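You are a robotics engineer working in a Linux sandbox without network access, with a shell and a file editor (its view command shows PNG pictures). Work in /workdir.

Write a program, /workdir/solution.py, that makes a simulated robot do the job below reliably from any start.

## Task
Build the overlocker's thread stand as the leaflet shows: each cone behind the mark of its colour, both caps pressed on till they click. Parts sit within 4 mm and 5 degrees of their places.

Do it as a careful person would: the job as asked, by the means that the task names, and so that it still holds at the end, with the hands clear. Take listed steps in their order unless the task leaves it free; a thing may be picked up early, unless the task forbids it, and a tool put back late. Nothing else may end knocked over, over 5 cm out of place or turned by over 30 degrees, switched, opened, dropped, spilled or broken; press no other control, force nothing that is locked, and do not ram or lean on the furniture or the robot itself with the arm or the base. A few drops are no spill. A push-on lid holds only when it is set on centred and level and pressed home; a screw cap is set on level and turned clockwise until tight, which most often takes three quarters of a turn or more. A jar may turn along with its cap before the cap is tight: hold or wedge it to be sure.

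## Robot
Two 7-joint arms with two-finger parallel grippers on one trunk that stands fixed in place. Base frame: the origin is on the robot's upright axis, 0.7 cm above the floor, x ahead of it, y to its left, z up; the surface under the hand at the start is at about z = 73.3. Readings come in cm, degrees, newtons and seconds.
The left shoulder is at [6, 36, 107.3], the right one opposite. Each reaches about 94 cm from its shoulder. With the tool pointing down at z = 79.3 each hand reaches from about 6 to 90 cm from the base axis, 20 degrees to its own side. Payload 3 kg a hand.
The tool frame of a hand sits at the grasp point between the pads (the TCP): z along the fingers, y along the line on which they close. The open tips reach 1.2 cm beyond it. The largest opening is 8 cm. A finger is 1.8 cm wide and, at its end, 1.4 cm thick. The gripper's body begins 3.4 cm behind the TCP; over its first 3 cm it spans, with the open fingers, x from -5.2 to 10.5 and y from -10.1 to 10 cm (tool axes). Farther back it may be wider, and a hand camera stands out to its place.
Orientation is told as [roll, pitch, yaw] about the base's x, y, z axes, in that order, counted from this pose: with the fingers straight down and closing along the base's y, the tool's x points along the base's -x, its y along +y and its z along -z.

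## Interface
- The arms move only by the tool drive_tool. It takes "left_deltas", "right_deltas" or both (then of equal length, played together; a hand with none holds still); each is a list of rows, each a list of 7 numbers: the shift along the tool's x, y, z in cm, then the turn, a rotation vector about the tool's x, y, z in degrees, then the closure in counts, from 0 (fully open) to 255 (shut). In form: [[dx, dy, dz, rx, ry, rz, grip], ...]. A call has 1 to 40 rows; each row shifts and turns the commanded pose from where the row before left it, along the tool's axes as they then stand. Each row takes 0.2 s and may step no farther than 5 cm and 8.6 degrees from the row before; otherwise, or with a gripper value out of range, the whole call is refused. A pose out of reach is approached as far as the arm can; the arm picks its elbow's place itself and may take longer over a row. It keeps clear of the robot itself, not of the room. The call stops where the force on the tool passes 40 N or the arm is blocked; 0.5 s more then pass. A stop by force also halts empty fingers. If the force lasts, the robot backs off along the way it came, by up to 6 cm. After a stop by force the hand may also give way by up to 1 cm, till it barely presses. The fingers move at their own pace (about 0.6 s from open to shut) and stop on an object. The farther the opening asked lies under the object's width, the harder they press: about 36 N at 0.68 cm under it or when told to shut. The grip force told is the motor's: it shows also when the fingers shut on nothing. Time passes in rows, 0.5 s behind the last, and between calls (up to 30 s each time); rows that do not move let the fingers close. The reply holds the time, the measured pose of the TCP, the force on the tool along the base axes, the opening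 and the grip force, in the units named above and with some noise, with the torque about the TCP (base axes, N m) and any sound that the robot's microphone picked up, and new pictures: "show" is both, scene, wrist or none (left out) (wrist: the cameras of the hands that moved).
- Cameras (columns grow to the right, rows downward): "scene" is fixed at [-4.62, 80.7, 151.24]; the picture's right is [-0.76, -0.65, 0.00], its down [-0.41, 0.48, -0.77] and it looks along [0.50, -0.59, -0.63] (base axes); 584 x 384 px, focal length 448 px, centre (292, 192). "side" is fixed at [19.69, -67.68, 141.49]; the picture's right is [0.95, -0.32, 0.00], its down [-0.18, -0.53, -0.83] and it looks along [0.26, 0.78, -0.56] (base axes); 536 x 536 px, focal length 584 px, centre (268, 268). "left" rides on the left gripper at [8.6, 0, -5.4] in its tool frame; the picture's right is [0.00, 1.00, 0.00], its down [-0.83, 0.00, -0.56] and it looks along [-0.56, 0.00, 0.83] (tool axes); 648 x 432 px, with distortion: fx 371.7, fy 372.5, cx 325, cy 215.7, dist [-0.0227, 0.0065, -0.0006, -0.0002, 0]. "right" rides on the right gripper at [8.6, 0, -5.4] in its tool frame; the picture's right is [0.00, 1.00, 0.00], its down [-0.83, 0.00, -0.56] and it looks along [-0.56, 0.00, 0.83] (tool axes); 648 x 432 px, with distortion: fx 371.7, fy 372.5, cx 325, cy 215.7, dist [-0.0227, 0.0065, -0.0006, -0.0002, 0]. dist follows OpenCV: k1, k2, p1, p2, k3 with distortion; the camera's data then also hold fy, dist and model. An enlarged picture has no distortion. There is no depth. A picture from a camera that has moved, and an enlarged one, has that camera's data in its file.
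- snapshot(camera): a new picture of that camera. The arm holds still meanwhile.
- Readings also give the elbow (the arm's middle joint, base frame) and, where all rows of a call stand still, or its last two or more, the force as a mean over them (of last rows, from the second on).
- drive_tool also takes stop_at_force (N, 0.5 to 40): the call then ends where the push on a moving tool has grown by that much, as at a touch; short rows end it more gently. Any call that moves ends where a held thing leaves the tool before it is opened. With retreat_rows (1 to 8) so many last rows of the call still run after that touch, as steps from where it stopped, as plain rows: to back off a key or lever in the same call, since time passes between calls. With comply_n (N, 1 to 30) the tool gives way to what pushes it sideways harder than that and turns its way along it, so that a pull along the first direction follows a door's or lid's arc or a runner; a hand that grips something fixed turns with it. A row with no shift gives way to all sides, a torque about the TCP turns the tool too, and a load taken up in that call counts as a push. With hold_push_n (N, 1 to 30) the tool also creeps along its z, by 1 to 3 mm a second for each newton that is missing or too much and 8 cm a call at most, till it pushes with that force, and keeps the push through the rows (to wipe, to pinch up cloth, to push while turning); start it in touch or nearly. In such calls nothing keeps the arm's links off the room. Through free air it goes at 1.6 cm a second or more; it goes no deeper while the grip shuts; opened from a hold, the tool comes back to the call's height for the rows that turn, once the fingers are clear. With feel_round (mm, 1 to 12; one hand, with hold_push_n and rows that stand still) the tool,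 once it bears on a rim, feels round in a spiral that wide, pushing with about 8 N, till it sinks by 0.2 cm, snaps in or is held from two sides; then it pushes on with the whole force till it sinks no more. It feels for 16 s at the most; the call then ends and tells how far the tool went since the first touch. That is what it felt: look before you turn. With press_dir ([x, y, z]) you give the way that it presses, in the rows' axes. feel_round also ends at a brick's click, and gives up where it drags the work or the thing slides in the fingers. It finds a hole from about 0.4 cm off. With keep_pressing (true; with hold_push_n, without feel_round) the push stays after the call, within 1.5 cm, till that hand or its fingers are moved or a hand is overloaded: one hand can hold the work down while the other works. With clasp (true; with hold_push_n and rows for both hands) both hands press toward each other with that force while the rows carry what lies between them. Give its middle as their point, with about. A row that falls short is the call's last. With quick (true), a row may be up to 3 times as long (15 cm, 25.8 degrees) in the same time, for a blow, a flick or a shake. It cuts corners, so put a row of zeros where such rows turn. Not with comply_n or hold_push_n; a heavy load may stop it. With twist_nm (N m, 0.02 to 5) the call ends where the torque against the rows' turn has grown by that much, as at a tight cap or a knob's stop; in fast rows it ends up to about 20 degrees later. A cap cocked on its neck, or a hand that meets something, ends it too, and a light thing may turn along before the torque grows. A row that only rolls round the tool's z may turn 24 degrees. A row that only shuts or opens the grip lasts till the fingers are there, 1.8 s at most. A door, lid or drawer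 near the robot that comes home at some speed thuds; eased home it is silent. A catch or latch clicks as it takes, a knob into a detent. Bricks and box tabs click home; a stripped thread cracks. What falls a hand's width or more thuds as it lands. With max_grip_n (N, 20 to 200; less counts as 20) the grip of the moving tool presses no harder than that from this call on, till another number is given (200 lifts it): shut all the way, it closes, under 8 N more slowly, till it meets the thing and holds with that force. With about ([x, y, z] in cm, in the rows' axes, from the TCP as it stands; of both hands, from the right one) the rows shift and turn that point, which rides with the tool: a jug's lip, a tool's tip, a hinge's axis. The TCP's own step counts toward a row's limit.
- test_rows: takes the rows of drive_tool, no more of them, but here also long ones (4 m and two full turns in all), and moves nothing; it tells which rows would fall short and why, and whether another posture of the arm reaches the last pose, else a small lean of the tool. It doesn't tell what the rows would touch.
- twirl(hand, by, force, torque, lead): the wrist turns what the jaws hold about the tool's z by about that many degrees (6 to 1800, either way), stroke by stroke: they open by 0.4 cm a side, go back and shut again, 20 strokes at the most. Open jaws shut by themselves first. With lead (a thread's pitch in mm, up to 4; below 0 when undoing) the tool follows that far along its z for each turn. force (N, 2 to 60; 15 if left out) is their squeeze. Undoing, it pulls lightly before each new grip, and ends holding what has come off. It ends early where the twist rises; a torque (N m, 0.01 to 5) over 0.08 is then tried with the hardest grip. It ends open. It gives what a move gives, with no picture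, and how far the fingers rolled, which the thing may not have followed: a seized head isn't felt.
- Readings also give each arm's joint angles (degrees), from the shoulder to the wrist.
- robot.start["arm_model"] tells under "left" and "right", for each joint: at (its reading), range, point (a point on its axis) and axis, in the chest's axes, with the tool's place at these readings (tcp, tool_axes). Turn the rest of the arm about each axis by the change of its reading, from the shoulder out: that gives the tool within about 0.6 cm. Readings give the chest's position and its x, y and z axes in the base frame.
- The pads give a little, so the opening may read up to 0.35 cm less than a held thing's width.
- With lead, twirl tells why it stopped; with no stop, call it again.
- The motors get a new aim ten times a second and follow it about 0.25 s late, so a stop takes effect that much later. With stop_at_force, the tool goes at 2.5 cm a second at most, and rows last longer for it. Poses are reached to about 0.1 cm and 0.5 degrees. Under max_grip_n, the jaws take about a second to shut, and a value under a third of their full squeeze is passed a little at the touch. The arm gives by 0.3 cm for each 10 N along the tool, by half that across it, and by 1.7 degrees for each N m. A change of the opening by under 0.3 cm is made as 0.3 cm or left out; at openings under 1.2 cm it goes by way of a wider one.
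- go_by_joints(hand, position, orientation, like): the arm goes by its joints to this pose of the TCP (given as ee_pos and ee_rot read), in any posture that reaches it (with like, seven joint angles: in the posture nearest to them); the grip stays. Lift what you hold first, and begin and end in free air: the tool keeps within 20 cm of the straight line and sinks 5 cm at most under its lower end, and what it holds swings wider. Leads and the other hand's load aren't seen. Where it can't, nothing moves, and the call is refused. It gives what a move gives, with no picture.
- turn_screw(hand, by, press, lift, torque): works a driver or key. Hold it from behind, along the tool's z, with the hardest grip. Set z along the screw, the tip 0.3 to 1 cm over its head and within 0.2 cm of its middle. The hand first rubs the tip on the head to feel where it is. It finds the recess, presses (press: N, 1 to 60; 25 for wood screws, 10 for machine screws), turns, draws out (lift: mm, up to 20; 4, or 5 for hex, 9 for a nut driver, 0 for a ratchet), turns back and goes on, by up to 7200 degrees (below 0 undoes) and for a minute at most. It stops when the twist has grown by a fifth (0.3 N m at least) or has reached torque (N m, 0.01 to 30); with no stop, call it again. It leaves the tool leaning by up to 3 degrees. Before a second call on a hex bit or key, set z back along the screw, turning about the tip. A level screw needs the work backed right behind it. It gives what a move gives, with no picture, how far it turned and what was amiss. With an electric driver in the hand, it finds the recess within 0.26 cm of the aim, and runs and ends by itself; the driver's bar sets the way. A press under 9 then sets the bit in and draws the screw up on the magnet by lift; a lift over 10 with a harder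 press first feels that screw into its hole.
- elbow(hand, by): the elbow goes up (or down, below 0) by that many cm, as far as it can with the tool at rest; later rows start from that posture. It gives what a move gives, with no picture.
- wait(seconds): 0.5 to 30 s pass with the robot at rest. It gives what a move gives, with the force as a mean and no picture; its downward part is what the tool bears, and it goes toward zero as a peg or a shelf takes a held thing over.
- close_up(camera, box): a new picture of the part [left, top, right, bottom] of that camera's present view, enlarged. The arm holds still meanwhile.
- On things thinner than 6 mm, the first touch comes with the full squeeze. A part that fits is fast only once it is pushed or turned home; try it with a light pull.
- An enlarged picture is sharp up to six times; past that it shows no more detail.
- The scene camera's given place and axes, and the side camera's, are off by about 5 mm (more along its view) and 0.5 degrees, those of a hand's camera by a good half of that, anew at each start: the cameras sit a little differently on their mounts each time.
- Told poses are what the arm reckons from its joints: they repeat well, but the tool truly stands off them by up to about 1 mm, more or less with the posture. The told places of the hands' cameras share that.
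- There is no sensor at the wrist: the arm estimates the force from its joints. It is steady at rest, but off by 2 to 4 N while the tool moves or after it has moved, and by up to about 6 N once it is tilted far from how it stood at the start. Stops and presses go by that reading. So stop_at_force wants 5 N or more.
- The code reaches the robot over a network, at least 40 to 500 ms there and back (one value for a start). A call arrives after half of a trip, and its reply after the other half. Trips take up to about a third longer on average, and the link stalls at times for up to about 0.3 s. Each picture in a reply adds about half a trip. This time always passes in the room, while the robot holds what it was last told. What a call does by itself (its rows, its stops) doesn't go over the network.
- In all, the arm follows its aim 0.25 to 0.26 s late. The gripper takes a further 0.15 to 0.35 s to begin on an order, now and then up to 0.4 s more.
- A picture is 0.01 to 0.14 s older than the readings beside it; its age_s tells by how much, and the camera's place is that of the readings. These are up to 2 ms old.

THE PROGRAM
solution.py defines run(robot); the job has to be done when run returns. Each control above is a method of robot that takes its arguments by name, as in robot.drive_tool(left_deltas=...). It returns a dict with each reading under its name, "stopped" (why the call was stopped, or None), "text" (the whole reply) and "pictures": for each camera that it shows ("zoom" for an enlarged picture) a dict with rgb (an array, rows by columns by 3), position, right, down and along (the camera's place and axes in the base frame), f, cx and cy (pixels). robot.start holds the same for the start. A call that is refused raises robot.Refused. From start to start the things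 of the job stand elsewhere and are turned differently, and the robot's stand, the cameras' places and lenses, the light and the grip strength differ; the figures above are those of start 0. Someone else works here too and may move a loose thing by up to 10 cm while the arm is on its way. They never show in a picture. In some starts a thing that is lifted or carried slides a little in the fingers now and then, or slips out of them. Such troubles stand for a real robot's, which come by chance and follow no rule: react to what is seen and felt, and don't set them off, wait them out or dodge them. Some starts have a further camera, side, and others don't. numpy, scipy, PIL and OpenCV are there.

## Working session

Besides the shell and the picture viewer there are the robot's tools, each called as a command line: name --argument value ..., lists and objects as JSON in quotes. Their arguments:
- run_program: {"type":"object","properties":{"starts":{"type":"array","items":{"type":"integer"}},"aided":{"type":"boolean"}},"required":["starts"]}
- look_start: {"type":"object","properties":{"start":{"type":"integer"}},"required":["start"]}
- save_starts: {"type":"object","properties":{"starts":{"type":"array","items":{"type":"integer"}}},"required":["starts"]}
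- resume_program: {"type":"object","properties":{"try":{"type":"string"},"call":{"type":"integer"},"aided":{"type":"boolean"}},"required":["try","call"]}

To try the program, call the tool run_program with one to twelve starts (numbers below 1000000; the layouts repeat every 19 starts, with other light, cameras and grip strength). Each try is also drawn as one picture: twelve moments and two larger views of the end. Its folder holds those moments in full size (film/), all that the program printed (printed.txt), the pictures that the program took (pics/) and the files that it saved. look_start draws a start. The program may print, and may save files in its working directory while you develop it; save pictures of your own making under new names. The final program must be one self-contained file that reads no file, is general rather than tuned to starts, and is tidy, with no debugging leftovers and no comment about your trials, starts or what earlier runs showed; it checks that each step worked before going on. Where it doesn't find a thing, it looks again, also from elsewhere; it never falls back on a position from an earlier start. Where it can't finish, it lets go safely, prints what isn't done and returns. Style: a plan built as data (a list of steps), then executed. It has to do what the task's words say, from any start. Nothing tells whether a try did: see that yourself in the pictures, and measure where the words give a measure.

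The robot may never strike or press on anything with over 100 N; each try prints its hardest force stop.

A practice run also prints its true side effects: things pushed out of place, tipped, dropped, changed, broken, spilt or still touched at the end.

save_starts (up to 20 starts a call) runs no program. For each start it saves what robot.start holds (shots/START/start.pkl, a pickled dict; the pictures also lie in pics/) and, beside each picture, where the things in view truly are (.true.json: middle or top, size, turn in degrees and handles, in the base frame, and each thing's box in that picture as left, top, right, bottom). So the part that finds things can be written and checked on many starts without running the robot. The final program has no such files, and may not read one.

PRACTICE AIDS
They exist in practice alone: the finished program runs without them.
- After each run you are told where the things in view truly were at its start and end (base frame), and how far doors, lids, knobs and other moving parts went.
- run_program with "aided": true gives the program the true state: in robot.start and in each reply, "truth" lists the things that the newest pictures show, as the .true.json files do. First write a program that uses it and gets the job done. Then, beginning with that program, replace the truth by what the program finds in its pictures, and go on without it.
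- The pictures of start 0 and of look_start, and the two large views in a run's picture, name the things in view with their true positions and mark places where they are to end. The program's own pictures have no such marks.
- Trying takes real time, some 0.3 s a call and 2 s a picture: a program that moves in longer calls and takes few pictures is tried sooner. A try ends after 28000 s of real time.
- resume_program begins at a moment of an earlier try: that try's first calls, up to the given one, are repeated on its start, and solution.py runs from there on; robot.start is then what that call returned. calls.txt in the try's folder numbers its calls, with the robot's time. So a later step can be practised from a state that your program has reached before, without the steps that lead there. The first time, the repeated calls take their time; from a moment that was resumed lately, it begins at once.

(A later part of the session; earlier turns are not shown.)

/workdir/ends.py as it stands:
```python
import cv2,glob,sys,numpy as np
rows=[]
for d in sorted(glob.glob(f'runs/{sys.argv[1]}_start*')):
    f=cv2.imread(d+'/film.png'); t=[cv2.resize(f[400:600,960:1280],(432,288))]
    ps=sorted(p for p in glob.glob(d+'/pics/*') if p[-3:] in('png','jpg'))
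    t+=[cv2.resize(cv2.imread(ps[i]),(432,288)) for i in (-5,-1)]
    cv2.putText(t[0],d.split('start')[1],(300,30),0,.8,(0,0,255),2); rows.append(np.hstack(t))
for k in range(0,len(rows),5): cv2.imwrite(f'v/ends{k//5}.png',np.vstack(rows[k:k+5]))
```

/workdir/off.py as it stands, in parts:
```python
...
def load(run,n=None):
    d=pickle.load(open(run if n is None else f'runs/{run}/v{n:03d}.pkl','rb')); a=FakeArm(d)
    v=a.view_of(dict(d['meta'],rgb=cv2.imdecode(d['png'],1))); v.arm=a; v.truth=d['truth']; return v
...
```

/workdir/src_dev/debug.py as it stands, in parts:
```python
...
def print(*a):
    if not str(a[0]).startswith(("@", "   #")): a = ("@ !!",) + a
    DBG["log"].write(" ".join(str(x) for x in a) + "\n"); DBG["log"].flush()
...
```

View /workdir/v/m.png

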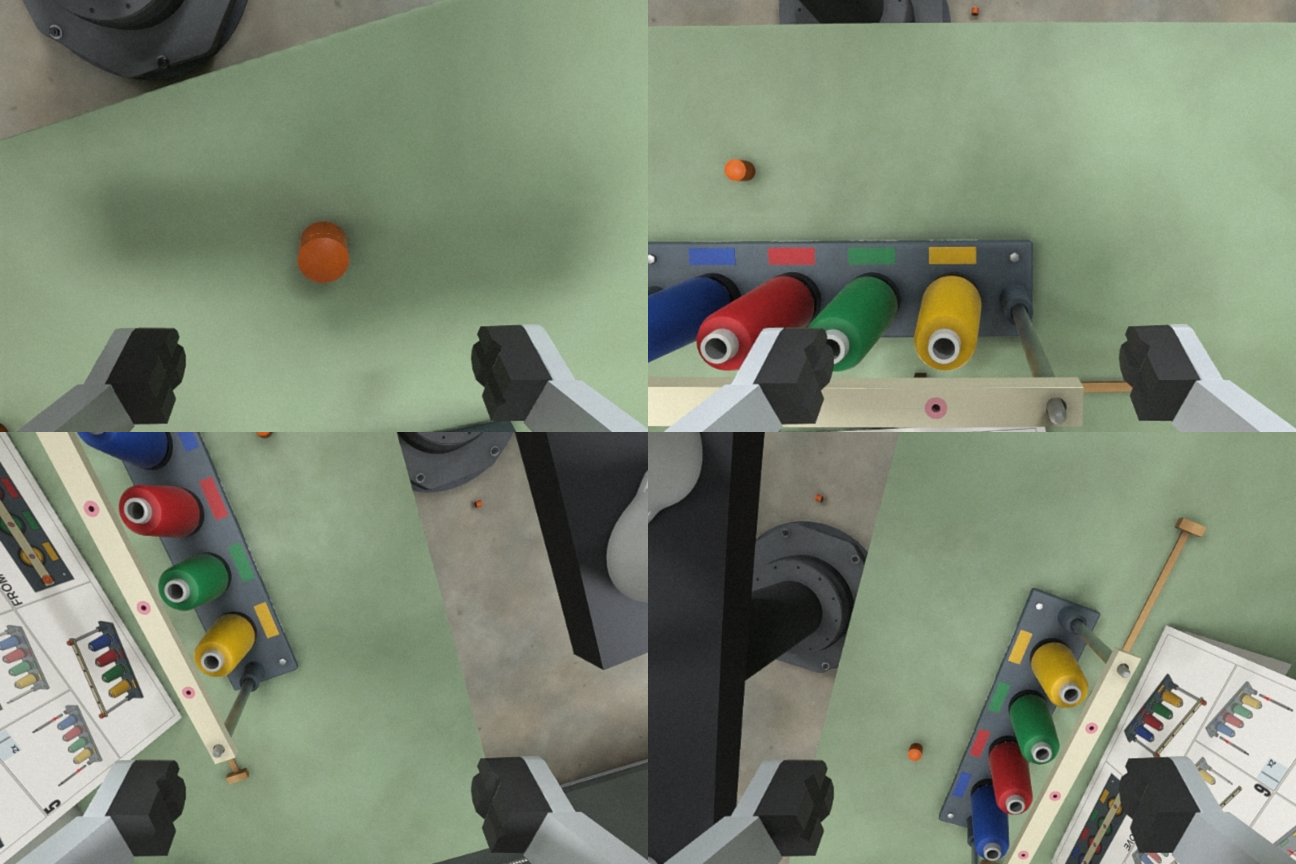

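run_program --starts '[7612,7613,7614,7615,7616,7617,7618,190009,190010,190011,190005,190000]'

```text
start 7612: the program ran to its end; ended at 755 s after 358 calls; force stops 0; side effects: none; picture: runs/024_start7612/film.png
truly, at the start (base frame, cm): cone dish middle [70.6, -3.1, 74.8], turned 59.0 degrees; cone adapter middle [51.4, 4.5, 75.8], turned -115.0 degrees; overlock cone middle [75.5, 50.3, 79.5], turned -108.0 degrees; cone dish middle [38.3, -16.6, 74.8], turned -17.0 degrees; cone adapter middle [55.5, 11.1, 75.8], turned -140.0 degrees; overlock cone middle [56.5, 40.6, 79.5], turned -78.0 degrees; cone dish middle [80.2, -18.4, 74.8], turned -4.0 degrees; cone adapter middle [49.4, -4.6, 75.8], turned -123.0 degrees; overlock cone middle [57.0, 54.7, 79.5], turned -88.0 degrees; cone dish middle [57.7, -28.6, 74.8], turned 77.0 degrees; cone adapter middle [46.9, 27.7, 75.8], turned -101.0 degrees; overlock cone middle [66.6, 41.1, 79.5], turned -95.0 degrees; stand mast middle [65.9, -13.9, 83.9], turned -102.0 degrees; stand mast middle [64.5, -20.2, 83.9], turned -102.0 degrees; thread guide rail middle [79.6, 32.0, 75.9], turned -102.0 degrees; mast cap middle [58.2, 27.8, 75.2], turned -16.0 degrees
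truly, at the end (base frame, cm): cone dish middle [68.4, 25.7, 76.2], turned 32.0 degrees; cone adapter middle [65.1, 10.8, 77.6], turned -97.0 degrees; overlock cone middle [68.4, 25.7, 81.3], turned -135.0 degrees; cone dish middle [66.8, 18.2, 76.2], turned 31.0 degrees; cone adapter middle [66.8, 18.2, 77.6], turned -122.0 degrees; overlock cone middle [66.8, 18.1, 81.3], turned -135.0 degrees; cone dish middle [65.2, 10.8, 76.2], turned -127.0 degrees; cone adapter middle [63.5, 3.4, 77.6], turned -105.0 degrees; overlock cone middle [65.1, 10.8, 81.3], turned -160.0 degrees; cone dish middle [63.5, 3.4, 76.2], turned 50.0 degrees; cone adapter middle [68.4, 25.6, 77.6], turned -99.0 degrees; overlock cone middle [63.5, 3.4, 81.3], turned -152.0 degrees; stand mast middle [69.7, 31.3, 84.9], turned -74.0 degrees; stand mast middle [62.3, -2.3, 84.9], turned -134.0 degrees; thread guide rail middle [66.1, 14.6, 92.6], turned -102.0 degrees; mast cap middle [69.7, 31.3, 94.2], turned -14.0 degrees

start 7613: the program ran to its end; ended at 815 s after 357 calls; force stops 0; side effects: none; picture: runs/024_start7613/film.png
truly, at the start (base frame, cm): cone dish middle [38.7, 14.2, 75.4], turned -162.0 degrees; cone adapter middle [60.0, 2.7, 76.4], turned -81.0 degrees; overlock cone middle [41.0, 61.1, 80.1], turned 135.0 degrees; cone dish middle [43.0, -0.7, 75.4], turned -15.0 degrees; cone adapter middle [28.7, 32.6, 76.4], turned 147.0 degrees; overlock cone middle [30.6, 42.0, 80.1], turned -85.0 degrees; cone dish middle [82.5, -11.3, 75.4], turned 4.0 degrees; cone adapter middle [45.5, -8.3, 76.4], turned -1.0 degrees; overlock cone middle [27.7, 56.1, 80.1], turned 67.0 degrees; cone dish middle [56.7, -19.1, 75.4], turned 32.0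 degrees; cone adapter middle [60.6, 20.6, 76.4], turned 57.0 degrees; overlock cone middle [45.8, 48.3, 80.1], turned 89.0 degrees; stand mast middle [62.4, -4.1, 84.5], turned -78.0 degrees; stand mast middle [63.8, -10.3, 84.5], turned -78.0 degrees; thread guide rail middle [55.9, 43.4, 76.5], turned -78.0 degrees; mast cap middle [36.8, 40.4, 75.8], turned 101.0 degrees
truly, at the end (base frame, cm): cone dish middle [48.4, 33.0, 76.8], turned -120.0 degrees; cone adapter middle [51.6, 18.2, 78.2], turned -39.0 degrees; overlock cone middle [48.5, 33.0, 81.9], turned 102.0 degrees; cone dish middle [50.0, 25.6, 76.8], turned 24.0 degrees; cone adapter middle [48.4, 33.0, 78.2], turned -156.0 degrees; overlock cone middle [49.9, 25.6, 81.9], turned -118.0 degrees; cone dish middle [53.2, 10.7, 76.8], turned -59.0 degrees; cone adapter middle [53.2, 10.7, 78.2], turned -34.0 degrees; overlock cone middle [51.6, 18.2, 81.9], turned 79.0 degrees; cone dish middle [51.6, 18.1, 76.8], turned 29.0 degrees; cone adapter middle [50.0, 25.6, 78.2], turned 85.0 degrees; overlock cone middle [53.2, 10.6, 81.9], turned 116.0 degrees; stand mast middle [47.2, 38.7, 85.5], turned -31.0 degrees; stand mast middle [54.4, 5.0, 85.5], turned -32.0 degrees; thread guide rail middle [50.7, 21.9, 93.2], turned -78.0 degrees; mast cap middle [47.2, 38.7, 94.8], turned 173.0 degrees

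start 7614: the program ran to its end; ended at 749 s after 359 calls; force stops 0; side effects: none; picture: runs/024_start7614/film.png
truly, at the start (base frame, cm): cone dish middle [51.4, 5.6, 75.5], turned 169.0 degrees; cone adapter middle [50.2, 12.2, 76.5], turned 178.0 degrees; overlock cone middle [54.8, 60.1, 80.2], turned -68.0 degrees; cone dish middle [51.3, -19.6, 75.5], turned 39.0 degrees; cone adapter middle [60.5, -7.0, 76.5], turned 43.0 degrees; overlock cone middle [47.9, 39.5, 80.2], turned 136.0 degrees; cone dish middle [42.0, 10.0, 75.5], turned 155.0 degrees; cone adapter middle [51.0, 29.2, 76.5], turned 10.0 degrees; overlock cone middle [38.3, 53.7, 80.2], turned -177.0 degrees; cone dish middle [83.8, -20.7, 75.5], turned -8.0 degrees; cone adapter middle [58.7, -17.1, 76.5], turned -138.0 degrees; overlock cone middle [57.1, 42.4, 80.2], turned -85.0 degrees; stand mast middle [70.1, -9.5, 84.6], turned -85.0 degrees; stand mast middle [70.6, -15.8, 84.6], turned -85.0 degrees; thread guide rail middle [69.2, 38.5, 76.6], turned -85.0 degrees; mast cap middle [45.0, 30.4, 75.9], turned 61.0 degrees
truly, at the end (base frame, cm): cone dish middle [61.2, 21.5, 76.9], turned -157.0 degrees; cone adapter middle [61.2, 21.5, 78.3], turned -147.0 degrees; overlock cone middle [60.5, 29.1, 82.0], turned -92.0 degrees; cone dish middle [61.9, 13.9, 76.9], turned 89.0 degrees; cone adapter middle [61.9, 13.9, 78.3], turned 33.0 degrees; overlock cone middle [61.2, 21.4, 82.0], turned -174.0 degrees; cone dish middle [60.5, 29.1, 76.9], turned -169.0 degrees; cone adapter middle [60.4, 29.0, 78.3], turned 46.0 degrees; overlock cone middle [61.9, 14.0, 82.0], turned 113.0 degrees; cone dish middle [62.6, 6.3, 76.9], turned -97.0 degrees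; cone adapter middle [62.6, 6.4, 78.3], turned -162.0 degrees; overlock cone middle [62.6, 6.3, 82.0], turned -35.0 degrees; stand mast middle [59.9, 34.8, 85.6], turned -56.0 degrees; stand mast middle [63.1, 0.5, 85.6], turned -99.0 degrees; thread guide rail middle [61.5, 17.7, 93.3], turned -85.0 degrees; mast cap middle [59.9, 34.8, 94.9], turned 82.0 degrees

start 7615: the program ran to its end; ended at 713 s after 359 calls; force stops 0; side effects: none; picture: runs/024_start7615/film.png
truly, at the start (base frame, cm): cone dish middle [40.5, 0.7, 74.7], turned 6.0 degrees; cone adapter middle [33.3, 7.5, 75.7], turned -93.0 degrees; overlock cone middle [42.7, 69.4, 79.3], turned 78.0 degrees; cone dish middle [30.7, -8.5, 74.7], turned -177.0 degrees; cone adapter middle [24.4, 36.5, 75.7], turned -1.0 degrees; overlock cone middle [24.5, 53.4, 79.3], turned -75.0 degrees; cone dish middle [56.4, 19.6, 74.7], turned -91.0 degrees; cone adapter middle [33.2, 37.2, 75.7], turned 81.0 degrees; overlock cone middle [26.3, 62.3, 79.3], turned -82.0 degrees; cone dish middle [36.9, 19.1, 74.7], turned 81.0 degrees; cone adapter middle [29.0, 22.5, 75.7], turned 127.0 degrees; overlock cone middle [44.7, 58.6, 79.3], turned -65.0 degrees; stand mast middle [56.8, 1.5, 83.8], turned -83.0 degrees; stand mast middle [57.6, -4.9, 83.8], turned -83.0 degrees; thread guide rail middle [54.3, 49.4, 75.8], turned -83.0 degrees; mast cap middle [32.5, 48.8, 75.1], turned 150.0 degrees
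truly, at the end (base frame, cm): cone dish middle [47.9, 24.6, 76.1], turned 59.0 degrees; cone adapter middle [48.8, 17.0, 77.5], turned -41.0 degrees; overlock cone middle [45.9, 39.7, 81.1], turned 43.0 degrees; cone dish middle [48.8, 17.0, 76.1], turned -101.0 degrees; cone adapter middle [47.8, 24.6, 77.5], turned 17.0 degrees; overlock cone middle [46.9, 32.1, 81.1], turned -143.0 degrees; cone dish middle [46.9, 32.1, 76.1], turned -69.0 degrees; cone adapter middle [45.9, 39.6, 77.5], turned 89.0 degrees; overlock cone middle [47.9, 24.6, 81.1], turned -164.0 degrees; cone dish middle [45.9, 39.6, 76.1], turned 124.0 degrees; cone adapter middle [46.9, 32.1, 77.5], turned 164.0 degrees; overlock cone middle [48.8, 17.0, 81.1], turned -132.0 degrees; stand mast middle [45.2, 45.4, 84.8], turned -38.0 degrees; stand mast middle [49.5, 11.2, 84.8], turned -32.0 degrees; thread guide rail middle [47.4, 28.2, 92.5], turned -83.0 degrees; mast cap middle [45.2, 45.4, 94.0], turned 127.0 degrees

start 7616: the program ran to its end; ended at 813 s after 361 calls; force stops 0; side effects: none; picture: runs/024_start7616/film.png
truly, at the start (base frame, cm): cone dish middle [39.6, 14.6, 75.0], turned -144.0 degrees; cone adapter middle [45.3, 32.7, 76.0], turned -28.0 degrees; overlock cone middle [46.6, 75.2, 79.6], turned -107.0 degrees; cone dish middle [51.3, -3.6, 75.0], turned 180.0 degrees; cone adapter middle [34.8, 39.6, 76.0], turned -173.0 degrees; overlock cone middle [30.8, 48.2, 79.6], turned -98.0 degrees; cone dish middle [74.0, -6.8, 75.0], turned 167.0 degrees; cone adapter middle [67.6, 20.2, 76.0], turned 61.0 degrees; overlock cone middle [31.0, 61.3, 79.6], turned -92.0 degrees; cone dish middle [53.5, 5.7, 75.0], turned 109.0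 degrees; cone adapter middle [33.2, 30.2, 76.0], turned -29.0 degrees; overlock cone middle [42.9, 61.3, 79.6], turned -82.0 degrees; stand mast middle [67.1, 10.6, 84.1], turned -76.0 degrees; stand mast middle [68.6, 4.4, 84.1], turned -76.0 degrees; thread guide rail middle [59.3, 57.9, 76.1], turned -76.0 degrees; mast cap middle [38.5, 34.5, 75.4], turned 70.0 degrees
truly, at the end (base frame, cm): cone dish middle [52.0, 47.3, 76.4], turned -100.0 degrees; cone adapter middle [53.9, 39.9, 77.8], turned -13.0 degrees; overlock cone middle [52.1, 47.3, 81.4], turned -138.0 degrees; cone dish middle [55.6, 32.5, 76.4], turned -122.0 degrees; cone adapter middle [52.0, 47.3, 77.8], turned -145.0 degrees; overlock cone middle [53.9, 39.9, 81.4], turned -160.0 degrees; cone dish middle [57.4, 25.2, 76.4], turned 148.0 degrees; cone adapter middle [57.4, 25.1, 77.8], turned 45.0 degrees; overlock cone middle [55.6, 32.6, 81.4], turned -94.0 degrees; cone dish middle [53.9, 39.9, 76.4], turned 168.0 degrees; cone adapter middle [55.6, 32.5, 77.8], turned 4.0 degrees; overlock cone middle [57.4, 25.2, 81.4], turned -143.0 degrees; stand mast middle [50.7, 52.9, 85.1], turned -32.0 degrees; stand mast middle [58.7, 19.5, 85.1], turned -32.0 degrees; thread guide rail middle [54.8, 36.2, 92.8], turned -76.0 degrees; mast cap middle [58.7, 19.5, 94.3], turned 9.0 degrees

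start 7617: the program ran to its end; ended at 950 s after 389 calls; force stops 0; side effects: none; picture: runs/024_start7617/film.png
truly, at the start (base frame, cm): cone dish middle [69.5, -21.9, 74.0], turned -57.0 degrees; cone adapter middle [53.3, -1.7, 75.0], turned 16.0 degrees; overlock cone middle [51.0, 63.1, 78.7], turned -52.0 degrees; cone dish middle [49.8, -14.7, 74.0], turned -51.0 degrees; cone adapter middle [62.2, -1.0, 75.0], turned 96.0 degrees; overlock cone middle [42.5, 44.6, 78.7], turned -173.0 degrees; cone dish middle [83.4, -5.4, 74.0], turned -117.0 degrees; cone adapter middle [40.1, 32.0, 75.0], turned -165.0 degrees; overlock cone middle [41.3, 55.5, 78.7], turned -111.0 degrees; cone dish middle [48.0, 17.2, 74.0], turned -155.0 degrees; cone adapter middle [51.4, 35.0, 75.0], turned -21.0 degrees; overlock cone middle [57.0, 54.4, 78.7], turned -31.0 degrees; stand mast middle [73.1, -0.6, 83.1], turned -80.0 degrees; stand mast middle [74.3, -6.9, 83.1], turned -80.0 degrees; thread guide rail middle [68.0, 47.0, 75.1], turned -80.0 degrees; mast cap middle [38.8, 26.9, 74.4], turned 89.0 degrees
truly, at the end (base frame, cm): cone dish middle [62.9, 21.9, 75.4], turned -17.0 degrees; cone adapter middle [62.9, 21.9, 76.8], turned 72.0 degrees; overlock cone middle [60.3, 36.8, 80.5], turned -57.0 degrees; cone dish middle [61.6, 29.3, 75.4], turned 4.0 degrees; cone adapter middle [64.3, 14.4, 76.8], turned 136.0 degrees; overlock cone middle [61.6, 29.3, 80.5], turned -147.0 degrees; cone dish middle [64.3, 14.4, 75.4], turned 178.0 degrees; cone adapter middle [61.5, 29.3, 76.8], turned 175.0 degrees; overlock cone middle [63.0, 21.9, 80.5], turned -176.0 degrees; cone dish middle [60.1, 36.8, 75.4], turned -116.0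 degrees; cone adapter middle [60.2, 36.9, 76.8], turned -11.0 degrees; overlock cone middle [64.4, 14.4, 80.5], turned -5.0 degrees; stand mast middle [59.1, 42.6, 84.1], turned -36.0 degrees; stand mast middle [65.3, 8.7, 84.1], turned -30.0 degrees; thread guide rail middle [62.2, 25.7, 91.8], turned -80.0 degrees; mast cap middle [65.3, 8.7, 93.3], turned 39.0 degrees
dish on pin 4: the mast is put down on a free spot

start 7618: the program ran to its end; ended at 1039 s after 422 calls; force stops 0; side effects: none; picture: runs/024_start7618/film.png
truly, at the start (base frame, cm): cone dish middle [40.2, 0.4, 73.8], turned -171.0 degrees; cone adapter middle [35.3, 12.8, 74.8], turned 69.0 degrees; overlock cone middle [39.9, 60.7, 78.5], turned -73.0 degrees; cone dish middle [61.2, 9.9, 73.8], turned -13.0 degrees; cone adapter middle [32.4, -1.6, 74.8], turned -23.0 degrees; overlock cone middle [30.7, 49.3, 78.5], turned -109.0 degrees; cone dish middle [72.8, -10.4, 73.8], turned 137.0 degrees; cone adapter middle [28.5, 35.4, 74.8], turned 129.0 degrees; overlock cone middle [27.8, 59.9, 78.5], turned -110.0 degrees; cone dish middle [49.9, -18.4, 73.8], turned -85.0 degrees; cone adapter middle [40.1, 19.6, 74.8], turned 177.0 degrees; overlock cone middle [49.5, 53.3, 78.5], turned -76.0 degrees; stand mast middle [59.0, 0.9, 82.9], turned -83.0 degrees; stand mast middle [59.8, -5.5, 82.9], turned -83.0 degrees; thread guide rail middle [56.4, 48.8, 74.9], turned -83.0 degrees; mast cap middle [37.8, 50.0, 74.2], turned 73.0 degrees
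truly, at the end (base frame, cm): cone dish middle [49.0, 31.5, 75.2], turned -117.0 degrees; cone adapter middle [50.0, 23.9, 76.6], turned 16.0 degrees; overlock cone middle [48.2, 39.1, 80.3], turned -96.0 degrees; cone dish middle [48.1, 39.1, 75.2], turned 6.0 degrees; overlock cone middle [49.0, 31.5, 80.3], turned -143.0 degrees; cone dish middle [50.0, 24.0, 75.2], turned 129.0 degrees; cone adapter middle [48.1, 39.1, 76.6], turned 151.0 degrees; overlock cone middle [50.0, 24.0, 80.3], turned 167.0 degrees; cone dish middle [51.0, 16.4, 75.2], turned -112.0 degrees; cone adapter middle [49.0, 31.5, 76.6], turned -151.0 degrees; overlock cone middle [51.0, 16.4, 80.3], turned -54.0 degrees; stand mast middle [47.3, 44.8, 83.9], turned -38.0 degrees; stand mast middle [51.7, 10.7, 83.9], turned -38.0 degrees; thread guide rail middle [49.4, 27.7, 91.7], turned -83.0 degrees; mast cap middle [47.3, 44.7, 93.2], turned 65.0 degrees; mast cap middle [51.7, 10.7, 93.2], turned -125.0 degrees
dish on pin 1: the fingers didn't close on the dish
dish on pin 4: the dish has slipped out of the fingers
guide rail: the rail has slipped out of the fingers

start 190009: the program ran to its end; ended at 1075 s after 422 calls; force stops 0; side effects: none; picture: runs/024_start190009/film.png
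truly, at the start (base frame, cm): cone dish middle [58.8, -16.9, 74.0], turned 70.0 degrees; cone adapter middle [56.0, -5.3, 75.0], turned 119.0 degrees; overlock cone middle [49.2, 56.0, 78.7], turned -62.0 degrees; cone dish middle [43.0, -21.3, 74.0], turned 126.0 degrees; cone adapter middle [43.5, 6.7, 75.0], turned 77.0 degrees; overlock cone middle [36.1, 36.8, 78.7], turned -118.0 degrees; cone dish middle [79.6, -8.0, 74.0], turned 41.0 degrees; cone adapter middle [49.8, -7.0, 75.0], turned -154.0 degrees; overlock cone middle [40.1, 52.6, 78.7], turned 82.0 degrees; cone dish middle [69.4, 4.7, 74.0], turned -67.0 degrees; cone adapter middle [65.1, -26.6, 75.0], turned -89.0 degrees; overlock cone middle [48.5, 42.3, 78.7], turned -72.0 degrees; stand mast middle [70.0, -7.1, 83.1], turned -75.0 degrees; stand mast middle [71.6, -13.2, 83.1], turned -75.0 degrees; thread guide rail middle [62.6, 40.3, 75.1], turned -74.0 degrees; mast cap middle [44.3, 34.4, 74.4], turned -14.0 degrees
truly, at the end (base frame, cm): cone dish middle [56.0, 22.0, 75.4], turned 64.0 degrees; cone adapter middle [56.0, 22.0, 76.8], turned 74.0 degrees; overlock cone middle [54.2, 29.3, 80.5], turned -62.0 degrees; cone dish middle [58.0, 14.6, 75.4], turned -158.0 degrees; cone adapter middle [54.1, 29.3, 76.8], turned 137.0 degrees; overlock cone middle [56.1, 21.9, 80.5], turned -178.0 degrees; cone dish middle [59.9, 7.3, 75.4], turned -4.0 degrees; cone adapter middle [58.0, 14.6, 76.8], turned -169.0 degrees; overlock cone middle [58.0, 14.5, 80.5], turned 22.0 degrees; cone dish middle [54.0, 29.3, 75.4], turned -68.0 degrees; cone adapter middle [60.0, 7.2, 76.8], turned -104.0 degrees; overlock cone middle [60.1, 7.3, 80.5], turned -102.0 degrees; stand mast middle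 [61.4, 1.6, 84.1], turned -107.0 degrees; stand mast middle [52.6, 34.9, 84.1], turned -5.0 degrees; thread guide rail middle [57.1, 18.2, 91.8], turned -75.0 degrees; mast cap middle [52.6, 34.9, 93.4], turned 0.0 degrees
dish on pin 2: the dish isn't where it was
dish on pin 4: the mast is put down on a free spot
dish on pin 4: the mast is put down on a free spot

start 190010: the program ran to its end; ended at 894 s after 397 calls; force stops 0; side effects: none; picture: runs/024_start190010/film.png
truly, at the start (base frame, cm): cone dish middle [52.8, -7.6, 73.8], turned 40.0 degrees; cone adapter middle [42.4, 12.1, 74.8], turned -57.0 degrees; overlock cone middle [62.5, 51.4, 78.4], turned -61.0 degrees; cone dish middle [56.4, -22.9, 73.8], turned -160.0 degrees; cone adapter middle [44.0, 0.5, 74.8], turned 81.0 degrees; overlock cone middle [51.6, 32.7, 78.4], turned -84.0 degrees; cone dish middle [64.6, -14.8, 73.8], turned -105.0 degrees; cone adapter middle [89.0, -11.7, 74.8], turned 26.0 degrees; overlock cone middle [54.1, 42.2, 78.4], turned -84.0 degrees; cone dish middle [65.8, -25.3, 73.8], turned 154.0 degrees; cone adapter middle [53.5, 4.0, 74.8], turned 170.0 degrees; overlock cone middle [67.5, 38.7, 78.4], turned -67.0 degrees; stand mast middle [71.9, -16.7, 82.9], turned -89.0 degrees; stand mast middle [72.0, -23.1, 82.9], turned -89.0 degrees; thread guide rail middle [74.1, 29.4, 74.9], turned -88.0 degrees; mast cap middle [53.7, 12.5, 74.2], turned 123.0 degrees
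truly, at the end (base frame, cm): cone dish middle [65.0, 22.3, 75.2], turned 87.0 degrees; cone adapter middle [64.9, 22.3, 76.6], turned -26.0 degrees; overlock cone middle [65.0, 22.3, 80.2], turned -74.0 degrees; cone dish middle [65.3, 7.1, 75.2], turned -115.0 degrees; cone adapter middle [65.3, 7.1, 76.6], turned 127.0 degrees; overlock cone middle [65.2, 14.7, 80.2], turned -68.0 degrees; cone dish middle [65.2, 14.7, 75.2], turned -61.0 degrees; cone adapter middle [65.5, -0.5, 76.6], turned -32.0 degrees; overlock cone middle [65.4, 7.1, 80.2], turned -129.0 degrees; cone dish middle [65.5, -0.5, 75.2], turned 121.0 degrees; cone adapter middle [65.1, 14.7, 76.6], turned -159.0 degrees; overlock cone middle [65.4, -0.6, 80.2], turned -111.0 degrees; stand mast middle [64.8, 28.1, 83.9], turned 150.0 degrees; stand mast middle [65.6, -6.3, 83.9], turned -82.0 degrees; thread guide rail middle [65.3, 11.0, 91.6], turned -89.0 degrees; mast cap middle [65.6, -6.3, 93.1], turned 154.0 degrees
adapter on pin 4: the mast is put down on a free spot
adapter on pin 4: the mast is put down on a free spot

start 190011: the program ran to its end; ended at 988 s after 397 calls; force stops 0; side effects: none; picture: runs/024_start190011/film.png
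truly, at the start (base frame, cm): cone dish middle [47.4, 15.5, 74.2], turned 158.0 degrees; cone adapter middle [40.7, 28.0, 75.2], turned -60.0 degrees; overlock cone middle [55.0, 55.8, 78.9], turned -106.0 degrees; cone dish middle [57.1, -11.9, 74.2], turned 165.0 degrees; cone adapter middle [74.6, 6.4, 75.2], turned 32.0 degrees; overlock cone middle [37.9, 36.2, 78.9], turned -56.0 degrees; cone dish middle [68.9, -17.6, 74.2], turned -5.0 degrees; cone adapter middle [76.4, -28.2, 75.2], turned 69.0 degrees; overlock cone middle [43.3, 56.9, 78.9], turned -105.0 degrees; cone dish middle [87.1, -13.5, 74.2], turned -151.0 degrees; cone adapter middle [40.0, 21.7, 75.2], turned 160.0 degrees; overlock cone middle [56.9, 46.0, 78.9], turned 50.0 degrees; stand mast middle [75.1, -6.3, 83.3], turned -76.0 degrees; stand mast middle [76.6, -12.5, 83.3], turned -76.0 degrees; thread guide rail middle [67.3, 41.0, 75.3], turned -76.0 degrees; mast cap middle [47.8, 31.9, 74.6], turned -58.0 degrees
truly, at the end (base frame, cm): cone dish middle [60.1, 30.5, 75.6], turned -159.0 degrees; cone adapter middle [61.8, 23.0, 77.0], turned -106.0 degrees; overlock cone middle [60.0, 30.4, 80.7], turned -137.0 degrees; cone dish middle [61.9, 23.1, 75.6], turned -137.0 degrees; cone adapter middle [63.6, 15.6, 77.0], turned 1.0 degrees; overlock cone middle [61.9, 23.1, 80.7], turned -72.0 degrees; cone dish middle [63.7, 15.7, 75.6], turned -7.0 degrees; cone adapter middle [65.5, 8.2, 77.0], turned 53.0 degrees; overlock cone middle [63.7, 15.7, 80.7], turned -166.0 degrees; cone dish middle [65.4, 8.3, 75.6], turned -151.0 degrees; cone adapter middle [60.1, 30.4, 77.0], turned -156.0 degrees; overlock cone middle [65.4, 8.3, 80.7], turned 19.0 degrees; stand mast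 middle [58.7, 36.1, 84.3], turned -31.0 degrees; stand mast middle [66.8, 2.6, 84.3], turned -110.0 degrees; thread guide rail middle [62.7, 19.4, 92.0], turned -76.0 degrees; mast cap middle [58.7, 36.0, 93.6], turned -89.0 degrees
dish on pin 4: the mast is put down on a free spot
adapter on pin 1: the adapter isn't where it was

start 190005: the program ran to its end; ended at 1172 s after 474 calls; force stops 0; side effects: stand cone green on the floor; picture: runs/024_start190005/film.png
truly, at the start (base frame, cm): cone dish middle [60.7, -28.1, 75.3], turned -154.0 degrees; cone adapter middle [48.2, 5.0, 76.3], turned 109.0 degrees; overlock cone middle [69.9, 52.9, 80.0], turned -66.0 degrees; cone dish middle [48.3, -19.0, 75.3], turned -43.0 degrees; cone adapter middle [55.2, 14.1, 76.3], turned -123.0 degrees; overlock cone middle [50.9, 39.3, 80.0], turned -139.0 degrees; cone dish middle [74.5, 9.5, 75.3], turned 119.0 degrees; cone adapter middle [44.6, 26.5, 76.3], turned 117.0 degrees; overlock cone middle [59.9, 53.7, 80.0], turned -70.0 degrees; cone dish middle [72.9, -4.9, 75.3], turned 73.0 degrees; cone adapter middle [56.2, -6.9, 76.3], turned 19.0 degrees; overlock cone middle [60.7, 42.2, 80.0], turned 178.0 degrees; stand mast middle [71.3, -11.9, 84.4], turned -95.0 degrees; stand mast middle [70.7, -18.2, 84.4], turned -95.0 degrees; thread guide rail middle [78.5, 33.8, 76.4], turned -94.0 degrees; mast cap middle [50.3, 30.0, 75.7], turned 95.0 degrees
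truly, at the end (base frame, cm): cone dish middle [66.6, 4.9, 76.7], turned -176.0 degrees; cone adapter middle [67.3, 12.5, 78.1], turned 147.0 degrees; overlock cone middle [68.5, 27.7, 81.8], turned -86.0 degrees; cone dish middle [67.3, 12.5, 76.7], turned -3.0 degrees; cone adapter middle [67.9, 20.1, 78.1], turned -83.0 degrees; overlock cone middle [85.6, 10.7, 3.2], turned -146.0 degrees; cone dish middle [68.6, 27.7, 76.7], turned 177.0 degrees; cone adapter middle [68.5, 27.6, 78.1], turned 141.0 degrees; overlock cone middle [59.9, 53.7, 80.0], turned -70.0 degrees; cone dish middle [67.9, 20.2, 76.7], turned 143.0 degrees; cone adapter middle [66.7, 4.9, 78.1], turned 44.0 degrees; overlock cone middle [60.7, 42.2, 80.0], turned 178.0 degrees; stand mast middle [71.3, -11.9, 84.4], turned -95.0 degrees; stand mast middle [70.7, -18.2, 84.4], turned -95.0 degrees; thread guide rail middle [78.5, 33.8, 76.4], turned -94.0 degrees; mast cap middle [47.1, 24.3, 75.7], turned 133.0 degrees
dish on pin 1: the dish has slipped out of the fingers
dish on pin 1: the dish is put down on a free spot
dish on pin 1: the dish is put down on a free spot
dish on pin 1: the dish has slipped out of the fingers
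green cone: the cone has slipped out of the fingers
green cone: no cone is to be seen
Not done: green cone, red cone, blue cone, left mast, right mast, guide rail, left cap, right cap

start 190000: the program ran to its end; ended at 784 s after 354 calls; force stops 0; side effects: none; picture: runs/024_start190000/film.png
truly, at the start (base frame, cm): cone dish middle [41.9, 23.6, 75.3], turned 18.0 degrees; cone adapter middle [32.6, 18.8, 76.3], turned -53.0 degrees; overlock cone middle [48.0, 58.9, 80.0], turned -104.0 degrees; cone dish middle [60.1, -23.8, 75.3], turned -92.0 degrees; cone adapter middle [51.7, -13.5, 76.3], turned 61.0 degrees; overlock cone middle [31.4, 41.3, 80.0], turned -162.0 degrees; cone dish middle [62.5, 1.8, 75.3], turned -158.0 degrees; cone adapter middle [33.0, 10.4, 76.3], turned 169.0 degrees; overlock cone middle [37.8, 54.9, 80.0], turned -104.0 degrees; cone dish middle [37.6, -4.8, 75.3], turned 44.0 degrees; cone adapter middle [37.5, -16.8, 76.3], turned 94.0 degrees; overlock cone middle [50.8, 47.4, 80.0], turned -74.0 degrees; stand mast middle [62.9, -6.1, 84.4], turned -80.0 degrees; stand mast middle [64.0, -12.4, 84.4], turned -80.0 degrees; thread guide rail middle [58.2, 41.6, 76.4], turned -80.0 degrees; mast cap middle [39.1, 37.3, 75.7], turned 128.0 degrees
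truly, at the end (base frame, cm): cone dish middle [50.3, 31.5, 76.7], turned 28.0 degrees; cone adapter middle [50.3, 31.5, 78.1], turned -13.0 degrees; overlock cone middle [50.3, 31.5, 81.8], turned -139.0 degrees; cone dish middle [52.9, 16.5, 76.7], turned -113.0 degrees; cone adapter middle [53.0, 16.5, 78.1], turned 116.0 degrees; overlock cone middle [51.6, 23.9, 81.8], turned 163.0 degrees; cone dish middle [54.2, 9.0, 76.7], turned -179.0 degrees; cone adapter middle [51.6, 24.0, 78.1], turned -136.0 degrees; overlock cone middle [52.9, 16.5, 81.8], turned -169.0 degrees; cone dish middle [51.6, 24.0, 76.7], turned 100.0 degrees; cone adapter middle [54.2, 9.0, 78.1], turned 164.0 degrees; overlock cone middle [54.2, 8.9, 81.8], turned -109.0 degrees; stand mast middle [49.3, 37.2, 85.4], turned -34.0 degrees; stand mast middle [55.2, 3.3, 85.4], turned -96.0 degrees; thread guide rail middle [52.3, 20.3, 93.1], turned -80.0 degrees; mast cap middle [49.3, 37.1, 94.8], turned 168.0 degrees
```

```bash
cd /workdir; python3 ends.py 024; ls runs/024_start190005/film; ls runs/024_start190005/pics | grep png | sed -n 85,140p | tr '\n' ' '; awk '{print}' runs/024_start190005/calls.txt | sed -n 290,345p | tr '\n' ';'
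```

```text
00_0s.png
01_45s.png
02_73s.png
03_121s.png
04_186s.png
05_287s.png
06_362s.png
07_518s.png
08_710s.png
09_932s.png
10_1039s.png
11_1172s.png
334_left.png 345_left.png 347_left.png 349_left.png 351_left.png 353_left.png 355_left.png 357_left.png 361_right.png 363_right.png 365_right.png 367_right.png 370_left.png 372_left.png 374_left.png 377_left.png 379_left.png 381_left.png 383_left.png 385_left.png 387_left.png 389_left.png 391_left.png 394_left.png 396_left.png 398_left.png 400_left.png 403_right.png 405_right.png 407_right.png 411_left.png 413_left.png 415_left.png 417_left.png 420_right.png 422_right.png 424_right.png 426_right.png 429_left.png 431_left.png 434_left.png 436_left.png 438_left.png 440_left.png 442_left.png 444_left.png 446_left.png 448_left.png 450_left.png 452_left.png 455_left.png 457_left.png 459_left.png 462_right.png 464_right.png 466_right.png 290 696.7 s drive_tool;291 697.0 s snapshot;292 698.5 s drive_tool;293 701.1 s drive_tool;294 703.4 s drive_tool;295 705.3 s drive_tool;296 709.6 s drive_tool;297 710.7 s drive_tool;298 712.3 s drive_tool;299 714.0 s drive_tool;300 717.3 s drive_tool;301 717.5 s snapshot;302 722.1 s drive_tool;303 722.3 s snapshot;304 728.5 s drive_tool;305 728.8 s snapshot;306 733.3 s drive_tool;307 733.6 s snapshot;308 736.1 s drive_tool;309 736.4 s snapshot;310 739.9 s drive_tool;311 740.2 s snapshot;312 742.9 s drive_tool;313 743.1 s snapshot;314 747.1 s drive_tool;315 754.1 s drive_tool;316 754.3 s snapshot;317 756.8 s drive_tool;318 757.1 s snapshot;319 760.9 s drive_tool;320 761.1 s snapshot;321 763.7 s drive_tool;322 763.9 s snapshot;323 768.9 s drive_tool;324 774.1 s drive_tool;325 774.3 s snapshot;326 778.9 s drive_tool;327 779.1 s snapshot;328 785.3 s drive_tool;329 785.6 s snapshot;330 789.9 s drive_tool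;331 790.2 s snapshot;332 794.8 s drive_tool;333 795.0 s snapshot;334 801.2 s drive_tool;335 801.4 s snapshot;336 807.6 s drive_tool;337 807.9 s snapshot;338 812.2 s drive_tool;339 812.5 s snapshot;340 818.9 s drive_tool;341 819.1 s snapshot;342 823.1 s drive_tool;343 823.3 s snapshot;344 827.5 s drive_tool;345 827.7 s snapshot;
```

View /workdir/runs/024_start190005/film.png

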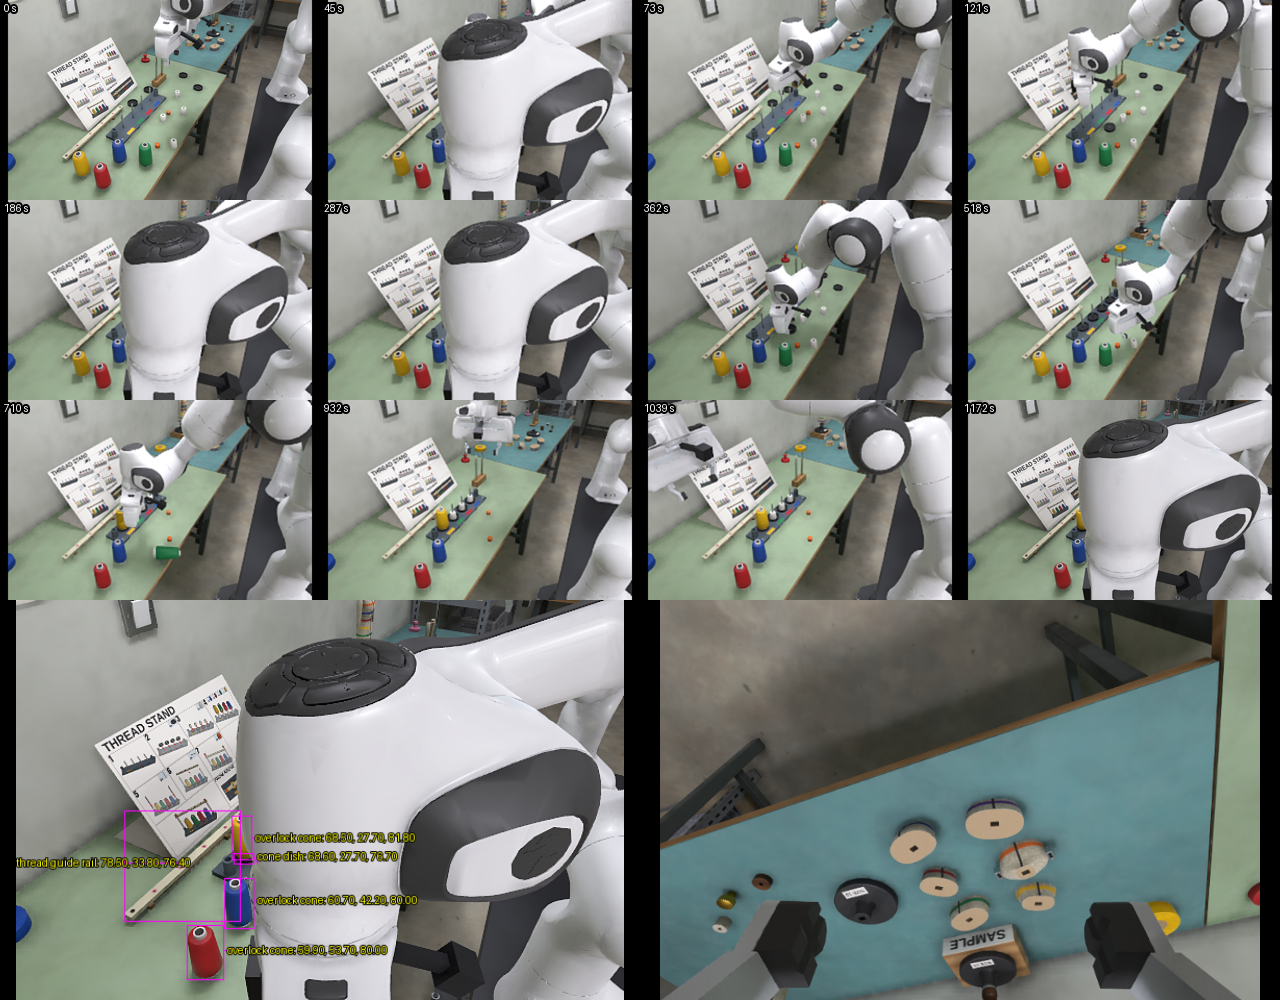

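```bash
cd /workdir && python3 - <<'E'
import json,numpy as np
def pt(f,st,head):
    d=json.load(open(f)); p=np.array(d['position'])-3.6*np.array(d['down'])+36*np.array(d['along'])
    h=np.radians(head); R=np.array([[np.cos(h),-np.sin(h)],[np.sin(h),np.cos(h)]])
    loc=lambda q:((np.array(q[:2])-st)@R).round(1)
    return p.round(1),loc(p),loc
p,l,loc=pt('runs/024_start190005/pics/345_left.json',np.array([67.6,16.3]),-4.8); print(p,l,'cone from',loc([50.9,39.3]),'cap',loc([50.3,30]),'cap end',loc([47.1,24.3]),'blue',loc([60.7,42.2]))
p,l,loc=pt('runs/023_start7605/pics/406_left.json',np.array([57.2,12.2]),-4.8); print(p,l,'cap from',loc([39.9,25.8]))
E
python3 - <<'E'
import cv2,numpy as np
a=cv2.imread('/workdir/runs/024_start190005/film/08_710s.png'); print(a.shape)
b=[cv2.imread(f'/workdir/runs/024_start190005/pics/{n}_left.png') for n in (334,345)]
a=cv2.resize(a,(1296,int(1296*a.shape[0]/a.shape[1])))
cv2.imwrite('/workdir/v/m.png',np.vstack([a,np.hstack(b)]))
E
```

```text
[57.7 32.4 74.6] [-11.2  15.3] cone from [-18.6  21.5] cap [-18.4  12.2] cap end [-21.1   6.3] blue [-9.  25.2]
[47.1 26.6 73.1] [-11.3  13.5] cap from [-18.4  12.1]
(400, 640, 3)
```

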